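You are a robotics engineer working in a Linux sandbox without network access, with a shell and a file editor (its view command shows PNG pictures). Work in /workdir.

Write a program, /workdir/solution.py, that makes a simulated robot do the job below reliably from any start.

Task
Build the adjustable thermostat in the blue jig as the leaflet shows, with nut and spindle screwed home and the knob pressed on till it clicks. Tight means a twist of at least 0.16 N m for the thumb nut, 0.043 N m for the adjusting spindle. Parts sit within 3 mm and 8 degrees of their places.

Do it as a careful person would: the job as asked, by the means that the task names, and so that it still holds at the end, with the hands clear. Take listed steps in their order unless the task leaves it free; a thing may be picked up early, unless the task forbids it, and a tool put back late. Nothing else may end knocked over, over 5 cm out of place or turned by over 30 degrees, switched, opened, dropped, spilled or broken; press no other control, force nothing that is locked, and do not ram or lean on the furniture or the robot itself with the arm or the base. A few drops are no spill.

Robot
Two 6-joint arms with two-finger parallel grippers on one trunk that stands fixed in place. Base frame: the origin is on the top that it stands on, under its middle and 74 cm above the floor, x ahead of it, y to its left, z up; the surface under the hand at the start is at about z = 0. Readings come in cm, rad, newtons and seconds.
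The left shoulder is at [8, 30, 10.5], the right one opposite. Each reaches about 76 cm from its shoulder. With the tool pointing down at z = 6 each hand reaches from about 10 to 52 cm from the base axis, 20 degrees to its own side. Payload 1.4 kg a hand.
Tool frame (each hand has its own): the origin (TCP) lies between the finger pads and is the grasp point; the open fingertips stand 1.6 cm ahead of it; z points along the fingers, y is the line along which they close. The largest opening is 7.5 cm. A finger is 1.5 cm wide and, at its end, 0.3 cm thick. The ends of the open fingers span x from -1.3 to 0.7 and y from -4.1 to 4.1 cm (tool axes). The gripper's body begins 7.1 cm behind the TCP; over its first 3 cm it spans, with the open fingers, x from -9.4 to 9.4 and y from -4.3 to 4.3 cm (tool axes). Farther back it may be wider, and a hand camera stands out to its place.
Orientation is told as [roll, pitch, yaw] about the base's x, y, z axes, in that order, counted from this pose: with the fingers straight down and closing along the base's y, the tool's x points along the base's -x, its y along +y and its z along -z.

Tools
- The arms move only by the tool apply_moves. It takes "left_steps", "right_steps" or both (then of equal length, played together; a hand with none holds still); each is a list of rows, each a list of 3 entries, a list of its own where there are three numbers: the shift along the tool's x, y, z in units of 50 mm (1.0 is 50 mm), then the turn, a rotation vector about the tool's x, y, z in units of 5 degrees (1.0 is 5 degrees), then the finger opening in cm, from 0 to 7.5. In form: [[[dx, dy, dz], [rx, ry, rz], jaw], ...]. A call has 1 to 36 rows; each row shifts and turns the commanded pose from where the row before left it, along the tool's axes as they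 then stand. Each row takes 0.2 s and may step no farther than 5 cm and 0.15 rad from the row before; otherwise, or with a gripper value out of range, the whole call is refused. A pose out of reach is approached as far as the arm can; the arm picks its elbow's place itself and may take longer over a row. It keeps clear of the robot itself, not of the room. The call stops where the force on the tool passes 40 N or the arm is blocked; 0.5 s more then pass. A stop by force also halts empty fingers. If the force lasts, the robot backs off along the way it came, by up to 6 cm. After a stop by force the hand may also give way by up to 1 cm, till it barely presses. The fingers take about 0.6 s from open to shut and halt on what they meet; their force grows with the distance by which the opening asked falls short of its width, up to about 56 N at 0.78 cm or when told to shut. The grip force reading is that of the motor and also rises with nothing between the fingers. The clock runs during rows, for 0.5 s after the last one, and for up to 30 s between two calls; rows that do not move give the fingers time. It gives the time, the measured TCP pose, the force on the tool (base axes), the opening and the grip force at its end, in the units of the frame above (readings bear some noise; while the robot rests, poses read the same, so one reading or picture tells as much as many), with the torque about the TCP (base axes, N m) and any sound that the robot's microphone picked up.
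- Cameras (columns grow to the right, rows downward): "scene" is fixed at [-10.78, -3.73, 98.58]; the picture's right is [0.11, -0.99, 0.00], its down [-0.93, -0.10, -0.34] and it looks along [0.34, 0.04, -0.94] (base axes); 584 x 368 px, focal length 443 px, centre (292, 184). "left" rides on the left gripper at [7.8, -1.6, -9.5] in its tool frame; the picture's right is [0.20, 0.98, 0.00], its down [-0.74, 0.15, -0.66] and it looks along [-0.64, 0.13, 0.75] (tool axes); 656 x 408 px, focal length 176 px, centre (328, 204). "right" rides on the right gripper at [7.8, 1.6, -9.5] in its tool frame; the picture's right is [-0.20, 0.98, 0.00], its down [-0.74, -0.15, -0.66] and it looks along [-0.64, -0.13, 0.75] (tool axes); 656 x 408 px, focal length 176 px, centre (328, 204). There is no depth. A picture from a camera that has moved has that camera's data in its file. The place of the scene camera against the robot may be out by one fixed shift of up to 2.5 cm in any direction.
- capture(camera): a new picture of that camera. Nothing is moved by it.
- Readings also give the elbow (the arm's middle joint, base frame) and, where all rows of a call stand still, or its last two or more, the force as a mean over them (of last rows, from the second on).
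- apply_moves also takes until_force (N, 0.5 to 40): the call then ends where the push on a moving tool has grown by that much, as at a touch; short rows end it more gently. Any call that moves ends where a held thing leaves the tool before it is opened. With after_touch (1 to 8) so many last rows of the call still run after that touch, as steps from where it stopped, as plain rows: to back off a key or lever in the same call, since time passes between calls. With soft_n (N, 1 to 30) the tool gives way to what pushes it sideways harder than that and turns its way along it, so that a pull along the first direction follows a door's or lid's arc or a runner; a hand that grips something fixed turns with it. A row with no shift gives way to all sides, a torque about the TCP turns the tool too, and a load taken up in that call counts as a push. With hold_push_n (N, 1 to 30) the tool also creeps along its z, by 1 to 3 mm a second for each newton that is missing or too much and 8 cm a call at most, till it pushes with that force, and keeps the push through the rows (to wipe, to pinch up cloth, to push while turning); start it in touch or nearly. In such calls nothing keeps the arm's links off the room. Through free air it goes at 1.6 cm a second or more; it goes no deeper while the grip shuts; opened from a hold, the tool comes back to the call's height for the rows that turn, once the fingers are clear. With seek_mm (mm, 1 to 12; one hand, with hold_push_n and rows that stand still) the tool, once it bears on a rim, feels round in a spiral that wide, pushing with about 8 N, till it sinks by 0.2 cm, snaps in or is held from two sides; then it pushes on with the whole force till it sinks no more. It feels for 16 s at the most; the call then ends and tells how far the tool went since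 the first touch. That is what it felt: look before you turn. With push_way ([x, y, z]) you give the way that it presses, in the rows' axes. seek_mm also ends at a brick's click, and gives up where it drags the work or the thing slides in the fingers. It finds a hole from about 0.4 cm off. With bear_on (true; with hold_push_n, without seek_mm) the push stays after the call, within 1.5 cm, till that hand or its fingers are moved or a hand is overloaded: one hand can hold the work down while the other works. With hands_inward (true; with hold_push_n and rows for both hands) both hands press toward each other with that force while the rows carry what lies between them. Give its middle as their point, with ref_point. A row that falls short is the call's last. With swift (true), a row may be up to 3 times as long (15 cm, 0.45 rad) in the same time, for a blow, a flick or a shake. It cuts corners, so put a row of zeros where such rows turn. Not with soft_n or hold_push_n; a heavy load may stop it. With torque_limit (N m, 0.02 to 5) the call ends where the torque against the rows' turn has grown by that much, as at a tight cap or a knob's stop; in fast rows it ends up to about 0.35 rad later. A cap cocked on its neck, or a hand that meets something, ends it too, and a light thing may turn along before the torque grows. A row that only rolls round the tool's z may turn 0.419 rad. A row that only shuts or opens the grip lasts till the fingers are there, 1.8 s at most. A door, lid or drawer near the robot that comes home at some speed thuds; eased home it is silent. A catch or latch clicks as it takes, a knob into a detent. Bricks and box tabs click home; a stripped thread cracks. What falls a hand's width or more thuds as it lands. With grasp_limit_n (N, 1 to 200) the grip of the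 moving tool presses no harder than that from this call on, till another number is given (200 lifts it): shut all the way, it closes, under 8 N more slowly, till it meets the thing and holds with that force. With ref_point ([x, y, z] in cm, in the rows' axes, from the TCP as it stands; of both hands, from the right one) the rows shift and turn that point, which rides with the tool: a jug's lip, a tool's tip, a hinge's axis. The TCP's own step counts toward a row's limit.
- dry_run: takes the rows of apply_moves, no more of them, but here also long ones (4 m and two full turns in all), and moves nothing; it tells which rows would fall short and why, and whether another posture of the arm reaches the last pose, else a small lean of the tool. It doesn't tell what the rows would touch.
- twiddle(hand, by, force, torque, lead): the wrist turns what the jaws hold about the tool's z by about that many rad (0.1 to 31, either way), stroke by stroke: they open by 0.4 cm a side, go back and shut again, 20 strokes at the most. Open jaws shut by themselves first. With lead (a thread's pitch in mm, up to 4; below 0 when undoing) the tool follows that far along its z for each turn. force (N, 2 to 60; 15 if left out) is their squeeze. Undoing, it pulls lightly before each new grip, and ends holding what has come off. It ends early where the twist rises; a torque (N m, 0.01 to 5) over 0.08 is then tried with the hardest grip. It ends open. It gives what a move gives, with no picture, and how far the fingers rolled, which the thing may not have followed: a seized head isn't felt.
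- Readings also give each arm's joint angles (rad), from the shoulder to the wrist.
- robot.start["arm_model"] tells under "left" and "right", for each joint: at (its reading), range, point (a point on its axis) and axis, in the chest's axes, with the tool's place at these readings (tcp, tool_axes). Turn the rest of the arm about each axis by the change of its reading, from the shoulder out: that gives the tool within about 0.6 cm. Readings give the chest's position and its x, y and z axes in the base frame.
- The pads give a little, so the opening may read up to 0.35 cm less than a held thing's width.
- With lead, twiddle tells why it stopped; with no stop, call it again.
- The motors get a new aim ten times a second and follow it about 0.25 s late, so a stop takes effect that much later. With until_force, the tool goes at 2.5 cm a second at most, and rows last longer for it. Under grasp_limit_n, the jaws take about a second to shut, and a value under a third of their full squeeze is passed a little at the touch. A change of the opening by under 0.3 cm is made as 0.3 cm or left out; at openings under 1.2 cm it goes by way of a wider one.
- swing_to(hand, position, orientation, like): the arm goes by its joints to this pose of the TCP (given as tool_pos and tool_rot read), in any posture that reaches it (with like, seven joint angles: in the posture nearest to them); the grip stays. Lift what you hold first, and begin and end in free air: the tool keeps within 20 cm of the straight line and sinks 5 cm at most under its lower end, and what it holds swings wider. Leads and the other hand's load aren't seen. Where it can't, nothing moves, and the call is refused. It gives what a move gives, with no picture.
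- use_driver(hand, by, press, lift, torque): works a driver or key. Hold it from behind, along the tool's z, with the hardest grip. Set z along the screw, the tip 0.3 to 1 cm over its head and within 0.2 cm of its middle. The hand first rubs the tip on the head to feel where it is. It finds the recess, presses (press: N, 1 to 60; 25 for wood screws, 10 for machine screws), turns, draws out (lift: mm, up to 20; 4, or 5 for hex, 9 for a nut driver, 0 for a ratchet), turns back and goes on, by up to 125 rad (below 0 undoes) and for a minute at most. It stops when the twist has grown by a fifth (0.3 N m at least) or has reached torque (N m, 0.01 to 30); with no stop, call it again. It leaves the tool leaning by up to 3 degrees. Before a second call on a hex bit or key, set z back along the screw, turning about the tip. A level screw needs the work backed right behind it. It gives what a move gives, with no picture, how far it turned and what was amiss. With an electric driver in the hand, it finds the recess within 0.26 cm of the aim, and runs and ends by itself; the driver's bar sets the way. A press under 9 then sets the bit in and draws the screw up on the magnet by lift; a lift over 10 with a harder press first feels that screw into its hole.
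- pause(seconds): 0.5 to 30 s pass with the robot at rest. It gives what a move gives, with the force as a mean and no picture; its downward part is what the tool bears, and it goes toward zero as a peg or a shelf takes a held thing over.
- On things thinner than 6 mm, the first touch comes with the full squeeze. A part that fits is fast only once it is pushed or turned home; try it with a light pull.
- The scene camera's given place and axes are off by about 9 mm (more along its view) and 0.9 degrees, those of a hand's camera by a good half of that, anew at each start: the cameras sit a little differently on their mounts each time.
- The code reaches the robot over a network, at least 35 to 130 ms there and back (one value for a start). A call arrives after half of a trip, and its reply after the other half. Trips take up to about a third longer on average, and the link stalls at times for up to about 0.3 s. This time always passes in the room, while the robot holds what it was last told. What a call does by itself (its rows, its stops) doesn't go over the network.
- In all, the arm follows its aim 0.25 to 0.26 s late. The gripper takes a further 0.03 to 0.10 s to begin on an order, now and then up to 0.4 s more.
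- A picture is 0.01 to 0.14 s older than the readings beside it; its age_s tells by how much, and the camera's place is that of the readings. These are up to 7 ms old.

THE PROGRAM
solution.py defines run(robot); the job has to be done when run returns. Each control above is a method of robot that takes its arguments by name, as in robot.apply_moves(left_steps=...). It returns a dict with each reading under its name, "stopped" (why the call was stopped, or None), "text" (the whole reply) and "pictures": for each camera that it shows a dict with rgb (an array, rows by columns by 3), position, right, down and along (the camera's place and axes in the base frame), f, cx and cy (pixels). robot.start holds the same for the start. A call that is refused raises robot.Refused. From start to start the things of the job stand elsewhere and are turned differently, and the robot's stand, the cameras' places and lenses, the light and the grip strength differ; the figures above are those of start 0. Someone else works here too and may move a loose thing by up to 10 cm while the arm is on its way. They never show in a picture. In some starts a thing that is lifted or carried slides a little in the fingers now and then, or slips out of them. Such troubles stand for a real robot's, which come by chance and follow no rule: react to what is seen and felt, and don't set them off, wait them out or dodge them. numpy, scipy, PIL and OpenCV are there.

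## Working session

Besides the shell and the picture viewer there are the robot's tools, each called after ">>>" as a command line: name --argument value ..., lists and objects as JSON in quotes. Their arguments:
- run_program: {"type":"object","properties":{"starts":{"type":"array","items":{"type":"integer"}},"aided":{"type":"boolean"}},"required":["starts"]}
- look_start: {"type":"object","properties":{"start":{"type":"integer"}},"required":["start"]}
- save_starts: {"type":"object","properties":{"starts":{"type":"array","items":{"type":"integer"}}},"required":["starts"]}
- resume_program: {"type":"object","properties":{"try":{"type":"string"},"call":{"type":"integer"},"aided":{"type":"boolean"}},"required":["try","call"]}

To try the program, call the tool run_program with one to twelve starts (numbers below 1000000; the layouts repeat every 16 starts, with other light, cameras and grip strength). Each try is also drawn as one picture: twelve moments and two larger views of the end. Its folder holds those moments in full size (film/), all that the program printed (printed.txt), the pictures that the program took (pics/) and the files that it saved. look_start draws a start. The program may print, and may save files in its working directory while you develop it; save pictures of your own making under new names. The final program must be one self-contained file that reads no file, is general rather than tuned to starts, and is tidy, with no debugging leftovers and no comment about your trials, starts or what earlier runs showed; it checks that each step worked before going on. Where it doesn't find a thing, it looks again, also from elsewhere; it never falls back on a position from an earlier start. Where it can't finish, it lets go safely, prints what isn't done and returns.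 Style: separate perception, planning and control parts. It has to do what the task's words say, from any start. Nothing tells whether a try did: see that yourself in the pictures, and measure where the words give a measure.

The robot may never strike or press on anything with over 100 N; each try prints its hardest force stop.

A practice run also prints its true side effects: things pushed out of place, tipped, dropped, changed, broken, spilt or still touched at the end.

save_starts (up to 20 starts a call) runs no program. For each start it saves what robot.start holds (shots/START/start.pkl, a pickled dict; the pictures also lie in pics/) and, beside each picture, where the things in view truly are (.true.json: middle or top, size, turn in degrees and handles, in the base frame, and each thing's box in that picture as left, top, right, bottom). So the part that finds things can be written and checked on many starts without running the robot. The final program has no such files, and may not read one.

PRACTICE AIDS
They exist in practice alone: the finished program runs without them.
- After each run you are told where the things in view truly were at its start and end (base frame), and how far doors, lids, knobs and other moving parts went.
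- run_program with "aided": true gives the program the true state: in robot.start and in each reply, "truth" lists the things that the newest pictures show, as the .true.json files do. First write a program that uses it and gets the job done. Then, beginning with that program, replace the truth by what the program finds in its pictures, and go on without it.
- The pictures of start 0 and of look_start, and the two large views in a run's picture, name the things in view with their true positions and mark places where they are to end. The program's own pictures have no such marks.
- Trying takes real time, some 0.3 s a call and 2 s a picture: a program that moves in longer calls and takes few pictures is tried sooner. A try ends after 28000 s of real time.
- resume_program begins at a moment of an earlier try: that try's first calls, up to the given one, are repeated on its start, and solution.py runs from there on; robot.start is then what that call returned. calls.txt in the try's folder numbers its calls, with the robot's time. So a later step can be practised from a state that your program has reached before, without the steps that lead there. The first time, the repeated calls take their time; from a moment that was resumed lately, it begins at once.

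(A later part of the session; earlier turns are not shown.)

```bash
cd /workdir && cat src/f_arm.py
```

```text
from e_kinematics import *
# =============================================================================
# Control: moving the soft arms
# =============================================================================

# Friction holds each joint till its command lies some way off.  A command that goes past that
# dead zone for one row and comes back makes a fine step; a longer move is led by the drag.
DEAD_ZONE = np.array([11.0, 29.5, 21.4, 15.2, 18.0, 17.7]) * 1e-3
PULSE_GAIN = np.array([0.76, 0.89, 0.79, 0.59, 0.61, 0.6])
DRAG = np.array([8.5, 19.0, 13.0, 11.5, 13.0, 12.5]) * 1e-3
SAG = np.array([0.0, 2.5, 2.3, 0.0, 0.0, 0.0]) * 1e-3
SCATTER = np.array([2.5, 3.2, 2.8, 1.8, 1.8, 1.5]) * 1e-3
PLAY = np.array([1.5, 0.5, 0.5, 1.5, 1.8, 0.5]) * 1e-3
STIFFNESS = np.array([80.0, 80.0, 80.0, 10.0, 10.0, 10.0])      # N m for each rad
JOINT_SETS = np.array(list(itertools.product((0, 1), repeat=6)))[1:]

# What parts the true arm from the readings: joint offsets, flex per N m, the base's shift, tilt and backlash.
USUAL_FAULTS = np.r_[np.zeros(9), 0.01, 0.01, 0.01, np.zeros(6), 0.0022]
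FAULT_SPREAD = np.r_[np.full(6, 0.028), 0, 0.002, 0.003, 0.006, 0.006, 0.006, np.full(3, 0.3), 0.018, 0.018, 0.005, 0.001]
BASE_YAW, SHOULDER, WRIST_ROLL = np.eye(6)[[0, 1, 5]]
HAND_BALLS = np.array([(0, 0, 0, 2.6), (-1.2, 0, -2.5, 2.7), (-3, 0, -5, 3.4), (-4.4, 2, -8, 4.0), (-4.4, -2, -8, 4.0),
                       (-4.4, 0, -12.5, 4.3), (-4.4, 0, -16.6, 4.3), (8.4, 0, -10.4, 2.8), (3, 0, -13, 1.8)])
BALL_RADII = np.r_[HAND_BALLS[:, 3], 5.2, np.full(6, 4.0), np.full(5, 4.8), 7.0, 7.0]
OWN_BASE = slice(-7, None)
MAX_GAP = 7.5


class Setback(Exception):
    """A step did not work as planned."""


class Balk(Setback):
    """The robot would not go the way that it was told."""


@functools.cache
def hand_points(gap):
    """Points on the edges of a hand with its fingers so far apart (tool frame)."""
    fingers = [np.vstack([shape.edges[::4, :3], shape.pieces[0].corners]) + [0, side * gap / 2, 0]
               for shape, side in zip(FINGERS, (1, -1))]
    return np.vstack(fingers + [SHAPES[name].edges[:, :3] for name in ("palm", "stalk")])


class Arm:
    """One arm: where its hand truly is, and how to bring it elsewhere."""

    def __init__(self, rig, side):
        start, self.belief = rig.robot.start, rig.belief
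        self.rig, self.side = rig, side
        self.kinematics = Kinematics(start["arm_model"][side], start["chest position"])
        self.command = self._reading(start)
        self.q, self.jaw, self.load = self.kinematics.solve(self.command), MAX_GAP, None
        self.lag = 0.0      # where the base stands in its backlash, from -1 to 1
        self.dead_zone = np.array([DEAD_ZONE, DEAD_ZONE])
        self.faults = self.belief.reset(Numbers(USUAL_FAULTS), np.diag(FAULT_SPREAD ** 2))
        self.hand = self.belief.reset(Frame(self.hand_pose(self.q)), spread(0.1, 0.005))
        self.belief.mix(self.hand, 1.0, self.faults, self._fault_rates(self.q))
        mount = inverse(self.command) @ camera_pose(start["pictures"][side])
        self.camera = self.belief.reset(Frame(mount, self.hand), spread(0.4, 0.007))
        self.fingers = [Frame(np.eye(4), self.hand, shape, "finger") for shape in FINGERS]
        self.body = [Frame(np.eye(4), self.hand, SHAPES[name]) for name in ("palm", "stalk")]
        self.links = [Frame(np.eye(4), None, SHAPES["link"]) for _ in range(2)]
        self.foot = Frame(pose(self.kinematics.points[0] * [1, 1, 0]), None, SHAPES["foot"])
        self.absorb(start)

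    # ---- the true arm ----

    def _reading(self, reply):
        turned = Rotation.from_euler("xyz", reply[self.side + "_tool_rot"]).as_matrix()
        return pose(reply[self.side + "_tool_pos"], turned @ TOOL_DOWN)

    def _weight_torques(self, q):
        """What the weight of the links beyond each joint puts on it, in N m."""
        points, axes = self.kinematics.joints(q)
        hand = carry_all(self.kinematics.tool_pose(q), np.array([[-3.5, 0, -10.0]]))
        centres = np.concatenate([(points[..., 1:3, :] + points[..., 2:4, :]) / 2, points[..., 4:5, :], hand], -2)
        weights = np.array([0.12, 0.1, 0.05, 0.09]) * (np.arange(6)[:, None] < [2, 3, 4, 6])
        levers = weights @ centres - weights.sum(1)[:, None] * points
        return (np.cross(UP, levers) * axes).sum(-1)

    @property
    def backlash(self):
        return np.clip(self.faults.local[18], 0.001, 0.005)

    def _bend(self, q):
        faults = self.faults.local
        return faults[:6] + faults[6:12] * self._weight_torques(q) + faults[18] * self.lag * BASE_YAW

    def _base(self):
        foot = self.kinematics.points[0]
        return pose(foot + self.faults.local[12:15], self.faults.local[15:18]) @ pose(-foot)

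    def _fault_rates(self, q):
        """The hand's twist for each unit of each fault."""
        tool = self.kinematics.tool_pose(q + self._bend(q))
        joints = self.kinematics.jacobian(q + self._bend(q), tool[:3, 3])
        joints = np.kron(np.eye(2), tool[:3, :3].T) @ joints
        base = twist_rates(pose(-self.kinematics.points[0]) @ tool)
        return np.c_[joints, joints * self._weight_torques(q), base, joints[:, 0] * self.lag]

    def hand_pose(self, q):
        """Where the hand truly is at these joint readings."""
        return self._base() @ self.kinematics.tool_pose(q + self._bend(q))

    def posture(self, hand_poses):
        """Joint readings that put the hand there, and their margin."""
        true = self.kinematics.solve(inverse(self._base()) @ hand_poses)
        q = true - self._bend(true)
        return q, np.minimum(self.kinematics.margin(true), self.kinematics.margin(q))

    def balls(self, q):
        """Centres of balls of BALL_RADII that cover the whole arm."""
        points = self.kinematics.joints(q)[0]
        shares = np.linspace(0, 1, 6)[:, None]
        links = [points[..., j:j + 1, :] * (1 - shares) + points[..., j - 1:j, :] * shares for j in (3, 2)]
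        return np.concatenate([carry_all(self.hand_pose(q), HAND_BALLS[:, :3]), points[..., 4:5, :], links[0],
                               links[1][..., 1:, :], points[..., :1, :] - np.outer([0, 4], UP)], -2)

    @property
    def solids(self):
        return [*self.fingers, *self.body, *self.links, self.foot]

    @property
    def overreach(self):
        """How far the fingertips reach below the foot of the load."""
        back = inverse(self.load.world)
        return -min(carry(back @ finger.world, finger.shape.pieces[0].corners)[:, 2].min() for finger in self.fingers)

    def solids_at(self, hand):
        """The hand's solids and its load, were the hand at this pose."""
        riders = [*self.fingers, *self.body] + [self.load] * bool(self.load)
        return [Frame(hand @ rider.local, None, rider.shape) for rider in riders]

    def absorb(self, reply):
        """Follows a reading; the hand's own error fades as the posture changes."""
        q = self.kinematics.solve(self._reading(reply))
        step = np.abs(q - self.q)
        keep = np.exp(-np.linalg.norm(step) / 0.25)
        residue, before = twist_between(self.hand_pose(self.q), self.hand.local), self._fault_rates(self.q)
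        self.lag = np.clip(self.lag - (q - self.q)[0] / self.backlash, -1, 1)
        self.q, self.hand.local, rates = q, self.hand_pose(q), self._fault_rates(q)
        self.hand.nudge(keep * residue)
        self.belief.mix(self.hand, keep, self.faults, rates - keep * before)
        play = rates[:, :6] * np.minimum(0.7 * step, 1.3 * PLAY)
        self.belief.widen(self.hand, (1 - keep ** 2) * spread(0.1, 0.005) + play @ play.T + spread(0.004, 0.0004))
        self.gap = max(reply[self.side + "_finger_gap"], 0.0)
        for finger, side in zip(self.fingers, (1, -1)):
            finger.local = pose((0, side * self.gap / 2, 0))
        points = self.kinematics.joints(q)[0]
        for link, start, end in zip(self.links, points[1:3], points[2:4]):
            link.local = pose(start, unit(np.cross(UP, end - start)) * np.arccos(unit(end - start)[2]))

    def view(self):
        return View(self.rig.call("capture", camera=self.side)["pictures"][self.side], self.camera)

    # ---- moves ----

    def _rows(self, postures):
        poses = [self.command, *self.kinematics.tool_pose(np.array(postures))]
        twists = [twist_between(a, b) for a, b in zip(poses, poses[1:])]
        return [[(t[:3] / 5).tolist(), (np.degrees(t[3:]) / 5).tolist(), float(self.jaw)] for t in twists]

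    def _send(self, postures, **options):
        """Commands these joint angles, one row each."""
        for first in range(0, len(postures), 36):
            batch = postures[first:first + 36]
            reply = self.rig.move("apply_moves", **{self.side + "_steps": self._rows(batch)}, **options)
            self.command = self.kinematics.tool_pose(batch[-1])
            if reply["stopped"]:
                self.relax()
                raise Setback(f"the {self.side} arm was stopped: {reply['stopped']}")
            if "short" in reply["text"]:
                self.relax()
                raise Balk(f"the {self.side} arm fell short")
        return reply

    def relax(self):
        """Sets the command to where the arm is, so that it presses on nothing."""
        here = self.kinematics.tool_pose(self.q - SAG)
        self.rig.move("swing_to", hand=self.side, position=here[:3, 3].tolist(),
                      orientation=Rotation.from_matrix(here[:3, :3] @ TOOL_DOWN).as_euler("xyz").tolist(),
                      like=np.insert(self.q, 2, 0.0).tolist())
        self.command, self.dead_zone = here, np.array([DEAD_ZONE, DEAD_ZONE])

    def objection(self, postures):
        """What the robot itself has against going through these postures, if anything."""
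        text = self.rig.call("dry_run", **{self.side + "_steps": self._rows(postures)})["text"]
        return text if "short" in text else ""

    def may_take(self, posture):
        """Whether the robot lets the arm take this posture, whatever it has against the way there."""
        return " 12 (" not in self.objection(np.linspace(self.q, posture, 13)[1:])

    def glide(self, postures, pace=3.0):
        """Goes through the postures along straight lines in joint space, at most `pace` cm a row."""
        commands = []
        for start, end in zip([self.q, *postures], postures):
            line = self.kinematics.tool_pose(np.linspace(start, end, 9))
            length = np.linalg.norm(np.diff(line[:, :3, 3], axis=0), axis=1).max() * 8
            swing = np.linalg.norm(turn_of(np.swapaxes(line[:-1, :3, :3], 1, 2) @ line[1:, :3, :3]), axis=1).max() * 8
            count = int(1.25 * max(length / pace, swing / 0.1)) + 1
            shares = np.arange(1, count + 1) / count
            shares = shares - np.sin(2 * np.pi * shares) / (8 * np.pi)
            lead = DRAG * np.clip((end - start) / 0.002, -1, 1) - SAG
            commands += [start + share * (end - start) + lead for share in (*shares, 1.0)]
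        self._send([*commands, commands[-1], postures[-1] - SAG])
        if len(commands) > 12:
            self.relax()

    def led(self, postures):
        """Commands that take the arm through closely spaced postures, one row each."""
        return postures + DRAG * np.clip(np.gradient(postures, axis=0) / 0.002, -1, 1) - SAG

    def yielding(self, postures, point, force):
        """How far the joints give way in each posture under a downward push on the point."""
        return np.array([self.kinematics.jacobian(q, point)[2] * -force / 100 / STIFFNESS for q in postures])

    def trace(self, commands):
        """Follows the commands without a halt; gives the twist about the vertical at their end."""
        return self._send([*commands], swift=True)[self.side + "_wrist_torque"][2]

    def push(self, point, force, posture):
        """Bears down on a point with this force, which the joints yield about this posture."""
        now, goal = self.kinematics.solve(self.command), posture + self.yielding([posture], point, force)[0] - SAG
        self._send([*np.linspace(now, goal, 5)[1:], goal, goal])

    def _pulse(self, step):
        start, ways = self.q, ((step > 0).astype(int), np.arange(6))
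        self._send([start + np.sign(step) * self.dead_zone[ways] + step / PULSE_GAIN - SAG, start + step - SAG])
        lacking = np.clip(np.sign(step) * (start + step - self.q), -0.004, 0.004) / PULSE_GAIN
        self.dead_zone[ways] = np.clip(self.dead_zone[ways] + 0.3 * lacking, 0.6 * DEAD_ZONE, 1.45 * DEAD_ZONE)

    def _best_step(self, frame, axes, miss, tolerance):
        """The joint step, by as few joints as will do, that is likeliest to end within the tolerance."""
        rates = np.kron(np.eye(2), axes.T) @ self.kinematics.jacobian(self.q, frame.place) / tolerance[:, None]
        used, lacking = rates * JOINT_SETS[:, None, :], miss / tolerance
        normal = np.swapaxes(used, 1, 2) @ used + np.diag(1e-4 * (rates ** 2).sum(0) + 1e-6)
        steps = np.linalg.solve(normal, (lacking @ used)[..., None])[..., 0]
        left = np.abs(steps @ rates.T - lacking)
        scatter = np.sqrt(JOINT_SETS * (SCATTER ** 2 + (0.08 * steps) ** 2) @ rates.T ** 2 + 0.02)
        chance = np.log(ndtr((1 - left) / scatter) - ndtr((-1 - left) / scatter) + 1e-30).sum(1)
        return steps[(chance - 0.25 * (left ** 2).sum(1)).argmax()]

    def settle(self, frame, goal, tolerance, tries=8):
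        """Brings a frame that rides on the hand to the goal, within a tolerance in the goal's axes."""
        for _ in range(tries):
            miss = miss_of(frame, goal)
            if (np.abs(miss) < tolerance).all():
                return True
            step = self._best_step(frame, goal[:3, :3], miss, tolerance)
            step[0] += (step[0] != 0) * self.backlash * (np.sign(step[0]) + self.lag)
            if np.abs(step).max() < 0.025:
                self._pulse(step)
            else:
                self.glide([self.q + step], pace=0.6)
        return bool((np.abs(miss_of(frame, goal)) < tolerance).all())

    def open(self, gap):
        self.jaw = min(gap, MAX_GAP)
        self._send([self.q - SAG])

    def shut(self, force):
        self.jaw = 0.0
        self._send([self.q - SAG] * 3, grasp_limit_n=force)


def miss_of(frame, goal):
    """The shift and turn, in the goal's axes, that the frame lacks."""
    return -twist_between(goal, frame.world)


class Rig:
    """The robot with both its arms, which follow every reading."""

    def __init__(self, robot, belief):
        self.robot, self.belief, self.sounds = robot, belief, []
        self.arms = [Arm(self, side) for side in ("left", "right")]

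    def call(self, control, **arguments):
        try:
            reply = getattr(self.robot, control)(**arguments)
        except self.robot.Refused as refusal:
            raise Balk(f"the robot refused a move: {refusal}") from None
        if reply.get("heard"):
            self.sounds.append(str(reply["heard"]))
        return reply

    def move(self, control, **arguments):
        reply = self.call(control, **arguments)
        for arm in self.arms:
            arm.absorb(reply)
        return reply

    def other(self, arm):
        return self.arms[1 - self.arms.index(arm)]
```

```bash
cd /workdir && grep -n "def check_load" src/i_job.py && sed -n '/def check_load/,/def loosen/p' src/i_job.py; cat harness.py; cat sol_full.py; cat sol_res.py; cat low.sh rep.sh
```

```text
276:    def check_load(self, arm, watchers):
    def check_load(self, arm, watchers):
        """Measures anew how the load sits in the fingers."""
        part = arm.load
        self.belief.widen(part, spread((0.03, 0.01, 0.03), (0.01, 0.015, 0.005)), arm.hand.world[:3, :3])
        fit = self.scene.look(*watchers, wary=True)
        if arm.gap < 0.12 or (fit.seen(part, faint=True) > 60 and fit.match(part, faint=True) < 0.42):
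            raise Mishap(f"the {part.name} is not in the fingers as it was")

    def set_down(self, arm, goal):
        """Lays the load down at this pose, from which it may topple."""
        part = arm.load
        self.go_over(arm, goal @ inverse(part.local), (3.0, 2.0))
        with contextlib.suppress(Mishap):
            self.check_load(arm, [arm])
        for height in (1.2, 0.5, 0.05):
            self.servo(arm, part, lambda: raised(goal, height), np.array([0.05, 0.05, 0.07, 0.04, 0.04, 0.08]), [arm], 2)
        props = [thing for thing in self.scene.things if thing is not part]
        topples = rise_between(part.shape, goal, draped(part.shape, goal, props)) > 0.12
        self.let_go(arm, raised(part.world, goal[2, 3] - part.place[2]), 0.15, spare=2.5 if topples else 0.7)
        if topples:
            self.lose(part)
        self.rise(arm, 3.0 + part.shape.box[1, 2] / 2)
        self.scene.look(arm)

    def let_go(self, arm, where, doubt, parent=None, spare=0.7):
        arm.open(arm.gap + spare)
        self.scene.rest(arm.load, where, doubt, doubt, parent)
        self.belief.widen(arm.load, spread((0, 0, 0.05), (0.02, 0.02, 0)))
        arm.load = None

    def watch(self, arm, sights, hands):
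        """Brings the other hand's camera to where it sees these points from the side, while the arm works."""
        other, along = self.rig.other(arm), unit((arm.camera.place - sights.mean(0)) * [1, 1, 0])
        for distances in ((10, 22), (20, 32)):
            if self.go_and_see(other, sights, distances, (0.12, 0.9), company=hands,
                               merit=lambda towards: -0.8 * (towards @ along) ** 2 - 0.4 * towards[:, 2]):
                return [arm, other]
        return [arm]

    def loosen(self, part):
"""Development only: logging, overlays, checkpoints."""
import sys,os,pickle,time,json,glob,traceback
sys.path[:0]=['/workdir/src','/workdir']
import i_job
from i_job import *
np.set_printoptions(precision=2,suppress=True,linewidth=200)
T0=time.time()
class Proxy:
    def __init__(s,robot,calls=0): s.__dict__.update(robot=robot,calls=calls,start=robot.start,Refused=robot.Refused,truth={},last=robot.start); s.note(robot.start)
    def note(s,r):
        tr=r.get('truth') or []
        if isinstance(tr,dict): tr=tr.get('things',[])
        s.now=tr
        for t in tr:
            k=(t['name'],)+(tuple(np.round(t['centre'][:2])) if 'spacer' in t['name'] else ()); s.truth[k]=t
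    def __getattr__(s,name):
        f=getattr(s.robot,name)
        def g(**k):
            s.calls+=1; r=f(**k); s.note(r)
            if 'time' in r: s.last=r
            if name not in('capture','dry_run'):
                if r.get('stopped') or any(w in r['text'].lower() for w in ('short','click','crack','thud','sound','hear')):
                    log('TEXT',name,r.get('stopped'),[l for l in r['text'].split('\n') if l and not l.startswith(('left_','right_','chest','time'))],[k for k in r if k not in s.start and k!='truth'])
            return r
        return g
ROBOT=[None]; LOG=[None]
def log(*a,loud=False):
    if LOG[0] is None: LOG[0]=open('log.txt','w')
    r=ROBOT[0]; line=f"[{r.calls if r else 0} {time.time()-T0:.0f}s] "+' '.join(f'{x:.2f}' if isinstance(x,float) else str(x) for x in a)
    print(line,file=LOG[0],flush=True)
    if loud: print(line)
SH={**{k:v for k,v in SHAPES.items()},'f0':FINGERS[0],'f1':FINGERS[1]}; SHID={id(v):k for k,v in SH.items()}
class P(pickle.Pickler):
    def persistent_id(s,o):
        if isinstance(o,Proxy): return 'robot'
        if isinstance(o,Shape): return SHID.get(id(o))
class U(pickle.Unpickler):
    def persistent_load(s,k): return ROBOT[0] if k=='robot' else SH[k]
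def save(name,o):
    with open(name,'wb') as f: P(f).dump(o)
def load(name):
    with open(name,'rb') as f: return U(f).load()
def overlay(c,focus=None,s=3,half=(75,60),dots=True):
    cs=c if isinstance(c,list) else [c]
    v=cs[0].view; im=cv2.resize(v.rgb[:,:,::-1].astype('u1'),None,fx=s,fy=s,interpolation=cv2.INTER_CUBIC)
    for c in cs if dots else []:
      for p,o,k,cl,u in zip(c.pixels,c.offsets,c.contrast,c.clear,c.usable):
        if not u: continue
        col=(0,255,0) if (abs(o)<.8 and k>9) else (0,0,255)
        if not cl: col=(255,255,0) if col[1] else (255,0,255)
        cv2.circle(im,tuple(int(x) for x in ((p+.5)*s*16-8)),9,col,-1,cv2.LINE_AA,4)
    if focus is not None:
        x,y=np.clip(v.project(focus)[0],half,v.size-half).astype(int); im=im[(y-half[1])*s:(y+half[1])*s,(x-half[0])*s:(x+half[0])*s]
    return np.ascontiguousarray(im[::-1,::-1])
FOCUS=[None]; N=[0]
def safely(hook,*a,**k):
    try: hook(*a,**k)
    except Exception: log('HOOKERROR',traceback.format_exc()[-300:])
def wrap_method(cls,name,after=None,before=None):
    f=getattr(cls,name)
    def g(self,*a,**k):
        if before: safely(before,self,*a,**k)
        t=time.time(); r=f(self,*a,**k)
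        if after: safely(after,self,r,time.time()-t,*a,**k)
        return r
    setattr(cls,name,g)
def sig(b,f): return np.sqrt(np.diag(b.of(f)))*[10,10,10,1e3,1e3,1e3]
MM=np.array([10,10,10,1e3,1e3,1e3])
def V(t): return '['+' '.join(f'{x:.1f}' for x in t[:3])+'|'+' '.join(f'{x:.0f}' for x in t[3:])+']'
def after_fit(s,fit,dt,views,*a,**k):
    N[0]+=1; p=FOCUS[0] if FOCUS[0] in s.parts else None; os.makedirs('dbg',exist_ok=True)
    ims=[overlay(cs,p.middle,4) if p else overlay(cs,None,2) for v in views for cs in [[c for c in fit.contours if c.view is v]]]
    im=np.hstack(ims); cv2.putText(im,f'{N[0]} {p.name if p else ""}',(4,16),0,.6,(0,255,255),1); cv2.imwrite(f'dbg/{N[0]:04d}.jpg',im,[1,88])
    txt=' '.join(f'{b.name[:5]}={fit.match(b,faint=b is p):.2f}/{fit.seen(b,faint=b is p):.0f}' for b in ([p,s.fixtures['jig']] if p else list(s.fixtures.values())) if fit.seen(b,faint=True))
    hands=' '.join(a.side[0]+V(fit.moved[a.hand]*MM) for a in s.rig.arms if a.hand in fit.moved)
    if p and p in [a.load for a in s.rig.arms]: txt+=' '+truth_miss(p,s)
    log(f'  look{N[0]}',txt,hands,*(['part',V(twist_between(CFG['was'],p.local)*MM),'sig',V(sig(s.belief,p))] if p else []))
    JOB[0] and watch_stack(JOB[0])
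JOB=[None]; LASTT={}
def watch_stack(job):
    for p in job.stack:
        if p.name=='spacer': continue
        for t in ROBOT[0].now:
            if NAMES.get(t['name'])==p.name:
                now=np.r_[t['centre'],0 if p.name in ROUND else t['yaw'],t['tilt']]; old=LASTT.setdefault(p.name,now)
                if (np.abs(now-old)>[.15,.15,.15,1.5,1.5]).any(): log('MOVED',p.name,old,'->',now); LASTT[p.name]=now
def before_fit(s,views,*a,**k):
    once=CFG.pop('once',None); CFG['was']=FOCUS[0] and FOCUS[0].local
    if CFG.get('keep') or once:
        os.makedirs('dbg',exist_ok=True)
        for v in views: v.__dict__.pop('tints',None); v.__dict__.pop('ridges',None)
        save(f'dbg/{N[0]+1:04d}{once or ""}.pkl',(s,views,FOCUS[0]))
CFG={}
def instrument():
    wrap_method(Scene,'fit',after_fit,before_fit)
    wrap_method(Scene,'fit_fingers',lambda s,r,dt,arm:log('fingers',arm.side,arm.gap,r,arm.camera.local[:3,3],sig(s.belief,arm.camera).round(1)))
    st={}
    wrap_method(Arm,'settle',lambda s,r,dt,frame,goal,tol,*a:log('  settle',r,ROBOT[0].calls-st['n'],V(st['m']),'->',V(miss_of(frame,goal)*MM)),lambda s,frame,goal,*a:st.update(n=ROBOT[0].calls,m=miss_of(frame,goal)*MM))
    wrap_method(Arm,'shut',lambda s,r,dt,f:log('shut',s.gap,ROBOT[0].last[s.side+'_grasp_force']))
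    wrap_method(Planner,'route',lambda s,r,dt,arm,goal,*a,**k:log('route',arm.side,len(r or ''),f'{dt:.1f}s',arm.hand_pose(goal)[:3,3].round(1)))
    wrap_method(Planner,'viewpoint',lambda s,r,dt,arm,target,*a,**k:log('viewpoint',arm.side,f'{dt:.1f}s',target.mean(0),None if r is None else (arm.hand_pose(r[-1])@arm.camera.local)[:3,3]-target.mean(0)))
    def tr(s,r,dt,part,*a,**k):
        r,direct=r; start=part.world
        log('transfer',part.name,start[:3,3],f'{dt:.1f}s',st.pop('asked',0),st.pop('no',0),*([None] if r is None else ['direct' if direct else f'RELAY {r.goal[:3,3]} tilt {np.degrees(tilt_of(r.goal)):.0f}',r.merit,r.arm.side,'contact',carry(r.hold,[0,0,TIP]),'toolz',(start@r.hold)[:3,2],'toolx',(start@r.hold)[:3,0],(r.goal@r.hold)[:3,0]]))
    wrap_method(Planner,'move_for',tr)
    wrap_method(Arm,'objection',lambda s,r,dt,p:r and len(p)!=12 and log('objection',len(p),r[:230]))
    def pl(s,r,dt,step,**k):
        if not CFG.get('pulses'): return
        I=lambda v:' '.join(f'{x*1e3:5.1f}' for x in v); l=ROBOT[0].last
        log('      pulse',I(step),'|',I(s.q-st['q']),'| dz',I(s.dead_zone[(step>0).astype(int),np.arange(6)]/DEAD_ZONE/1e3),l[s.side+'_ft_force'])
    wrap_method(Arm,'_pulse',pl,lambda s,step:st.update(q=s.q.copy()))
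    wrap_method(Job,'pick',lambda s,r,dt,part,way:log('PICKED',part.name,way.arm.side,way.arm.gap,near_truth(part)),lambda s,part,*a,**k:FOCUS.__setitem__(0,part))
    def rl(s,r,dt,part,views,fit,*a):
        if r is not fit: log('RELOCATE',part.name,len(views),f'{fit.match(part,faint=True):.2f} -> {r.match(part,faint=True):.2f}/{r.seen(part,faint=True)}',V(twist_between(st['rl'],part.local)*MM),truth_miss(part,s))
    wrap_method(Scene,'relocate',rl,lambda s,part,*a:st.update(rl=part.local))
    def me(s,fit,dt,part,where,views):
        FOCUS[0]=part; st['me']=f'{fit.match(part,faint=True):.2f}/{fit.seen(part,faint=True)}x{len(views)}'; st['mv']=views
        cv2.imwrite(f'dbg/{N[0]:04d}m.jpg',np.hstack([overlay(c,part.middle,4,(50,50)) for c in fit.contours]),[1,88])
    wrap_method(Scene,'measure',me)
    def ex(s,r,dt,part,*a):
        step=next(x for x in STEPS[len(s.stack)::-1] if x.name==part.name)
        log('EXAMINE',part.name,st['me'],f'{r:.2f}',V(twist_between(s.on_guide(step,step.seat),part.world)*MM),f'tilt {np.degrees(tilt_of(inverse(s.foot)@part.world)):.1f}',near_truth(part))
        for v in st['mv']: v.__dict__.pop('tints',None); v.__dict__.pop('ridges',None)
        save(f'dbg/{N[0]:04d}exam.pkl',(s.scene,st['mv'],part))
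    wrap_method(Job,'examine',ex)
    wrap_method(Job,'lower',lambda s,r,dt,arm,step,*a:log('LOWER',step.name,r,f'{s.height_of(arm.load)-step.release:.2f}'))
    wrap_method(Planner,'way_out',lambda s,r,dt,arm:log('WAYOUT',arm.side,r is not None,arm.hand.place))
    def idn(s,r,dt,stills,name,*a):
        if a[2]: keep_stills(f'fallen_{ROBOT[0].calls}_{name}.pkl',s,stills,name,a[0],r[0])
        log('IDENT',name,len(stills),f'{dt:.1f}s',[f'{g.score:.2f}' for g in st['g'][:3]],len(r[1]),*([r[0].place,f'{np.degrees(yaw_of(r[0].world)):.0f}/{np.degrees(tilt_of(r[0].world)):.0f}',near_truth(r[0],True)] if r[0] else [None]))
    wrap_method(Scene,'identify',idn)
    import g_scene; gp=g_scene.guess_part
    def gp2(*a): st['g']=gp(*a); return st['g']
    g_scene.guess_part=gp2
    def fs(s,r,dt,views,*a):
        log('SCENERY',r,f'{dt:.1f}s',{n:f.place[:2] for n,f in s.fixtures.items()},[(l.place[:2],int(np.degrees(yaw_of(l.world)))) for l in s.leaflets])
    wrap_method(Scene,'find_scenery',fs,lambda s,views,*a:save('scenery.pkl',(s,views)))
    def ns(s,r,dt,stills):
        out=[]
        for x in stills:
            x=copy.copy(x); x.__dict__.pop('tints'); x.__dict__.pop('untold'); out.append(x)
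        save('stills.pkl',(s,out,ROBOT[0].truth))
    wrap_method(Scene,'note_strangers',ns)
    wrap_method(Job,'fit_part',None,lambda s,step:JOB.__setitem__(0,s))
    wrap_method(Job,'wind',lambda s,r,dt,arm,th,c,stride:log('WIND',r,stride,f'h {s.height_of(s.stack[-1]):.2f}',st.pop('tw'),near_truth(s.stack[-1])),lambda *a:st.update(tw=[]))
    wrap_method(Arm,'trace',lambda s,r,dt,c:st.get('tw',[]).append(r))
    wrap_method(Arm,'push',lambda s,r,dt,p,f,q:log('PUSH',f,ROBOT[0].last[s.side+'_ft_force'],s.load.place,near_truth(s.load)))
    def co(s,r,dt,step):
        log('DONE',step.name,near_truth(s.stack[-1]),near_truth(s.stack[0])); checkpoint(s,len(s.stack))
    wrap_method(Job,'carry_out',co)
    wrap_method(Job,'take_stock',lambda s,r,dt:checkpoint(s,0))
    def fh(s):
        if sys.exc_info()[1] and sys.exc_info()[1] is not st.get('exc'):
            st['exc']=sys.exc_info()[1]; log('RECOVER',sys.exc_info()[1],near_truth(FOCUS[0]) if FOCUS[0] else ''); checkpoint(s,f'r{ROBOT[0].calls}')
    wrap_method(Job,'free_hands',None,fh)
    wrap_method(Job,'check_load',None,lambda *a:CFG.update(once='load'))
    def al(arm,hand):
        r=al0(arm,hand); q=arm.posture(hand)[0]
        if JOB[0]: print(f'{JOB[0].planner._arm_room(arm,q[None],[PARKED])[0]:.2f}',int(r),*q.round(3),file=open('allowed.txt','a'))
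        return r
    al0=Planner._is_allowed; Planner._is_allowed=staticmethod(al)
    wrap_method(Arm,'may_take',lambda s,r,dt,q:st.update(asked=st.get('asked',0)+1,no=st.get('no',0)+(not r)))
def keep_stills(path,s,stills,name,area,part):
    out=[]
    for x in stills:
        x=copy.copy(x); x.__dict__.pop('tints'); x.__dict__.pop('untold'); out.append(x)
    save(path,(s,out,ROBOT[0].truth,name,area,part))
def truth_miss(part,scene):
    ts=[t for t in ROBOT[0].now if NAMES.get(t['name'])==part.name]
    if not ts: return ''
    t=min(ts,key=lambda t:np.linalg.norm(part.middle-t['centre'])); d=t['centre']-part.middle
    return 'HELD[%.0f %.0f %.0f|%.0f/%.0f y%.0f]'%(*d*10,t['tilt'],np.degrees(tilt_of(part.world)),0 if part.name in ROUND else wrap(t['yaw']+90-np.degrees(yaw_of(inverse(scene.fixtures['jig'].world)@part.world)),90))
def near_truth(part,all=False):
    r=ROBOT[0]; ts=[t for t in (r.truth.values() if all else r.now) if NAMES.get(t['name'])==part.name]
    if not ts: return 'unseen'
    t=min(ts,key=lambda t:np.linalg.norm(part.middle-t['centre'])); return f"T{t['centre']} {t['yaw']:.0f}/{t['tilt']:.0f} z{t['foot_top_z']}"
NAMES={'thermostat bracket':'bracket','bimetal strip':'bimetal','ceramic push pin':'pin','ceramic spacer':'spacer','copper contact blade':'copper','brass contact blade':'brass','steel bridge':'bridge','washer':'washer','red stop ring':'ring','thumb nut':'nut','adjusting spindle':'spindle','black knob':'knob','square ceramic tube':'tube'}
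def truth_pose(t):
    n=NAMES[t['name']]; c=np.array(t['centre'],float); y=np.radians(t['yaw'])
    if n=='spindle' and t['tilt']>45: return pose([c[0],c[1],.9],y)@pose(rotation=[0,-np.pi/2,0])@pose([0,0,-2.34])
    return pose([c[0],c[1],1.4 if n=='brass' and t['foot_top_z'][0]>.5 else t['foot_top_z'][0]],y)@pose([-SHAPES[n].middle[0],0,0])
def start(robot,**cfg):
    CFG.update(cfg); instrument(); ROBOT[0]=Proxy(robot); return ROBOT[0]
def checkpoint(job,name):
    save(f'ck_{name}.pkl',(job,ROBOT[0].calls,ROBOT[0].truth)); log('CHECKPOINT',name,'call',ROBOT[0].calls)
def resume(path):
    job,ROBOT[0].__dict__['calls'],ROBOT[0].__dict__['truth']=load(path); return job
def add_truth_parts(job,truth):
    jig=job.scene.fixtures['jig']; p=jig.place
    true=np.array([27.5 if p[0]>25 else 22.5,np.round((p[1]-1)/5)*5+1,0]); fix=jig.world@inverse(pose(true,-np.pi/2))
    for t in truth.values():
        if t['name'] in NAMES:
            part=job.scene.add_part(NAMES[t['name']],fix@truth_pose(t))
    return fix
def tell(r,side):
    log('REPLY',{k.replace(side+'_',''):v for k,v in r.items() if (k.startswith(side) and 'elbow' not in k) or k in('stopped','time','sound')})
    log('TEXT',' / '.join(l for l in r['text'].split('\n') if not l.startswith(('left_','right_','chest','time')))[:900])
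def truths(job,*names):
    r=ROBOT[0]; log('TRUTH',[(NAMES[t['name']],t['centre'],t['yaw'],t['tilt'],t['foot_top_z']) for t in r.now if NAMES.get(t['name']) in names])
import sys; sys.path.insert(0,'/workdir')
from harness import *
def run(robot):
    robot=start(robot); job=Job(robot)
    try:
        job.set_up(); job.take_stock()
        for step in STEPS[:NSTEPS]: job.carry_out(step)
        log('SHIFTED',job.shifted(),np.max([np.abs(twist_between(job.seats[p],job.in_jig(p))) for p in job.stack],0),loud=True)
    except Exception: log(traceback.format_exc()[-600:],loud=True)
    log('END',len(job.stack),[f'{a.backlash*1e3:.1f}' for a in job.rig.arms],loud=True)
    job.withdraw()
    log('FINAL',[(NAMES[t['name']],t['centre'],t['yaw'],t['tilt']) for k,t in robot.truth.items() if t['name'] in NAMES and 'spacer' not in t['name']])
NSTEPS=15
import sys; sys.path.insert(0,'/workdir')
from harness import *
def run(robot):
    robot=start(robot); job=resume(CK); JOB[0]=job; job.__dict__.setdefault("twists",collections.defaultdict(list))
    try:
        for step in STEPS[len(job.stack):LAST]: job.carry_out(step)
    except Exception: log(traceback.format_exc()[-600:],loud=True)
    log('END',len(job.stack),loud=True)
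grep -v "route\|objection" $1/log.txt | cut -c1-170 | awk '/PICKED '$2'/{p=1} /DONE '$2'/{if(p){print; exit}} p{ if ($0~/LOWER|viewpoint|RECOVER|PICKED|EXAMINE/) { if ($0~/LOWER/) print $1,$5,$6,"|",rel,"|",last2,"|",st; else print $0; rel=""} if ($0~/RELOCATE/) {match($0,/\[[^\]]*\|[^\]]*\] HELD/); rel=substr($0,RSTART,RLENGTH-5)} if ($0~/look/) {last2=last; match($0,/HELD\[[^\]]*\]/); last=$3 " " substr($0,RSTART,RLENGTH)} if ($0~/settle/) {split($0,a,"->"); st=a[2]} }'
for r in runs/$1_*; do echo "== ${r#runs/} $(grep -c . $r/calls.txt) calls; lowers: $(grep "LOWER" $r/log.txt | awk '$5=="False"{print $4}' | sort | uniq -c | awk '{printf "%s:%s ",$2,$1}')"; grep "RECOVER\|HOOKERROR" $r/log.txt | cut -c1-130 | head -${2:-6}; done
```

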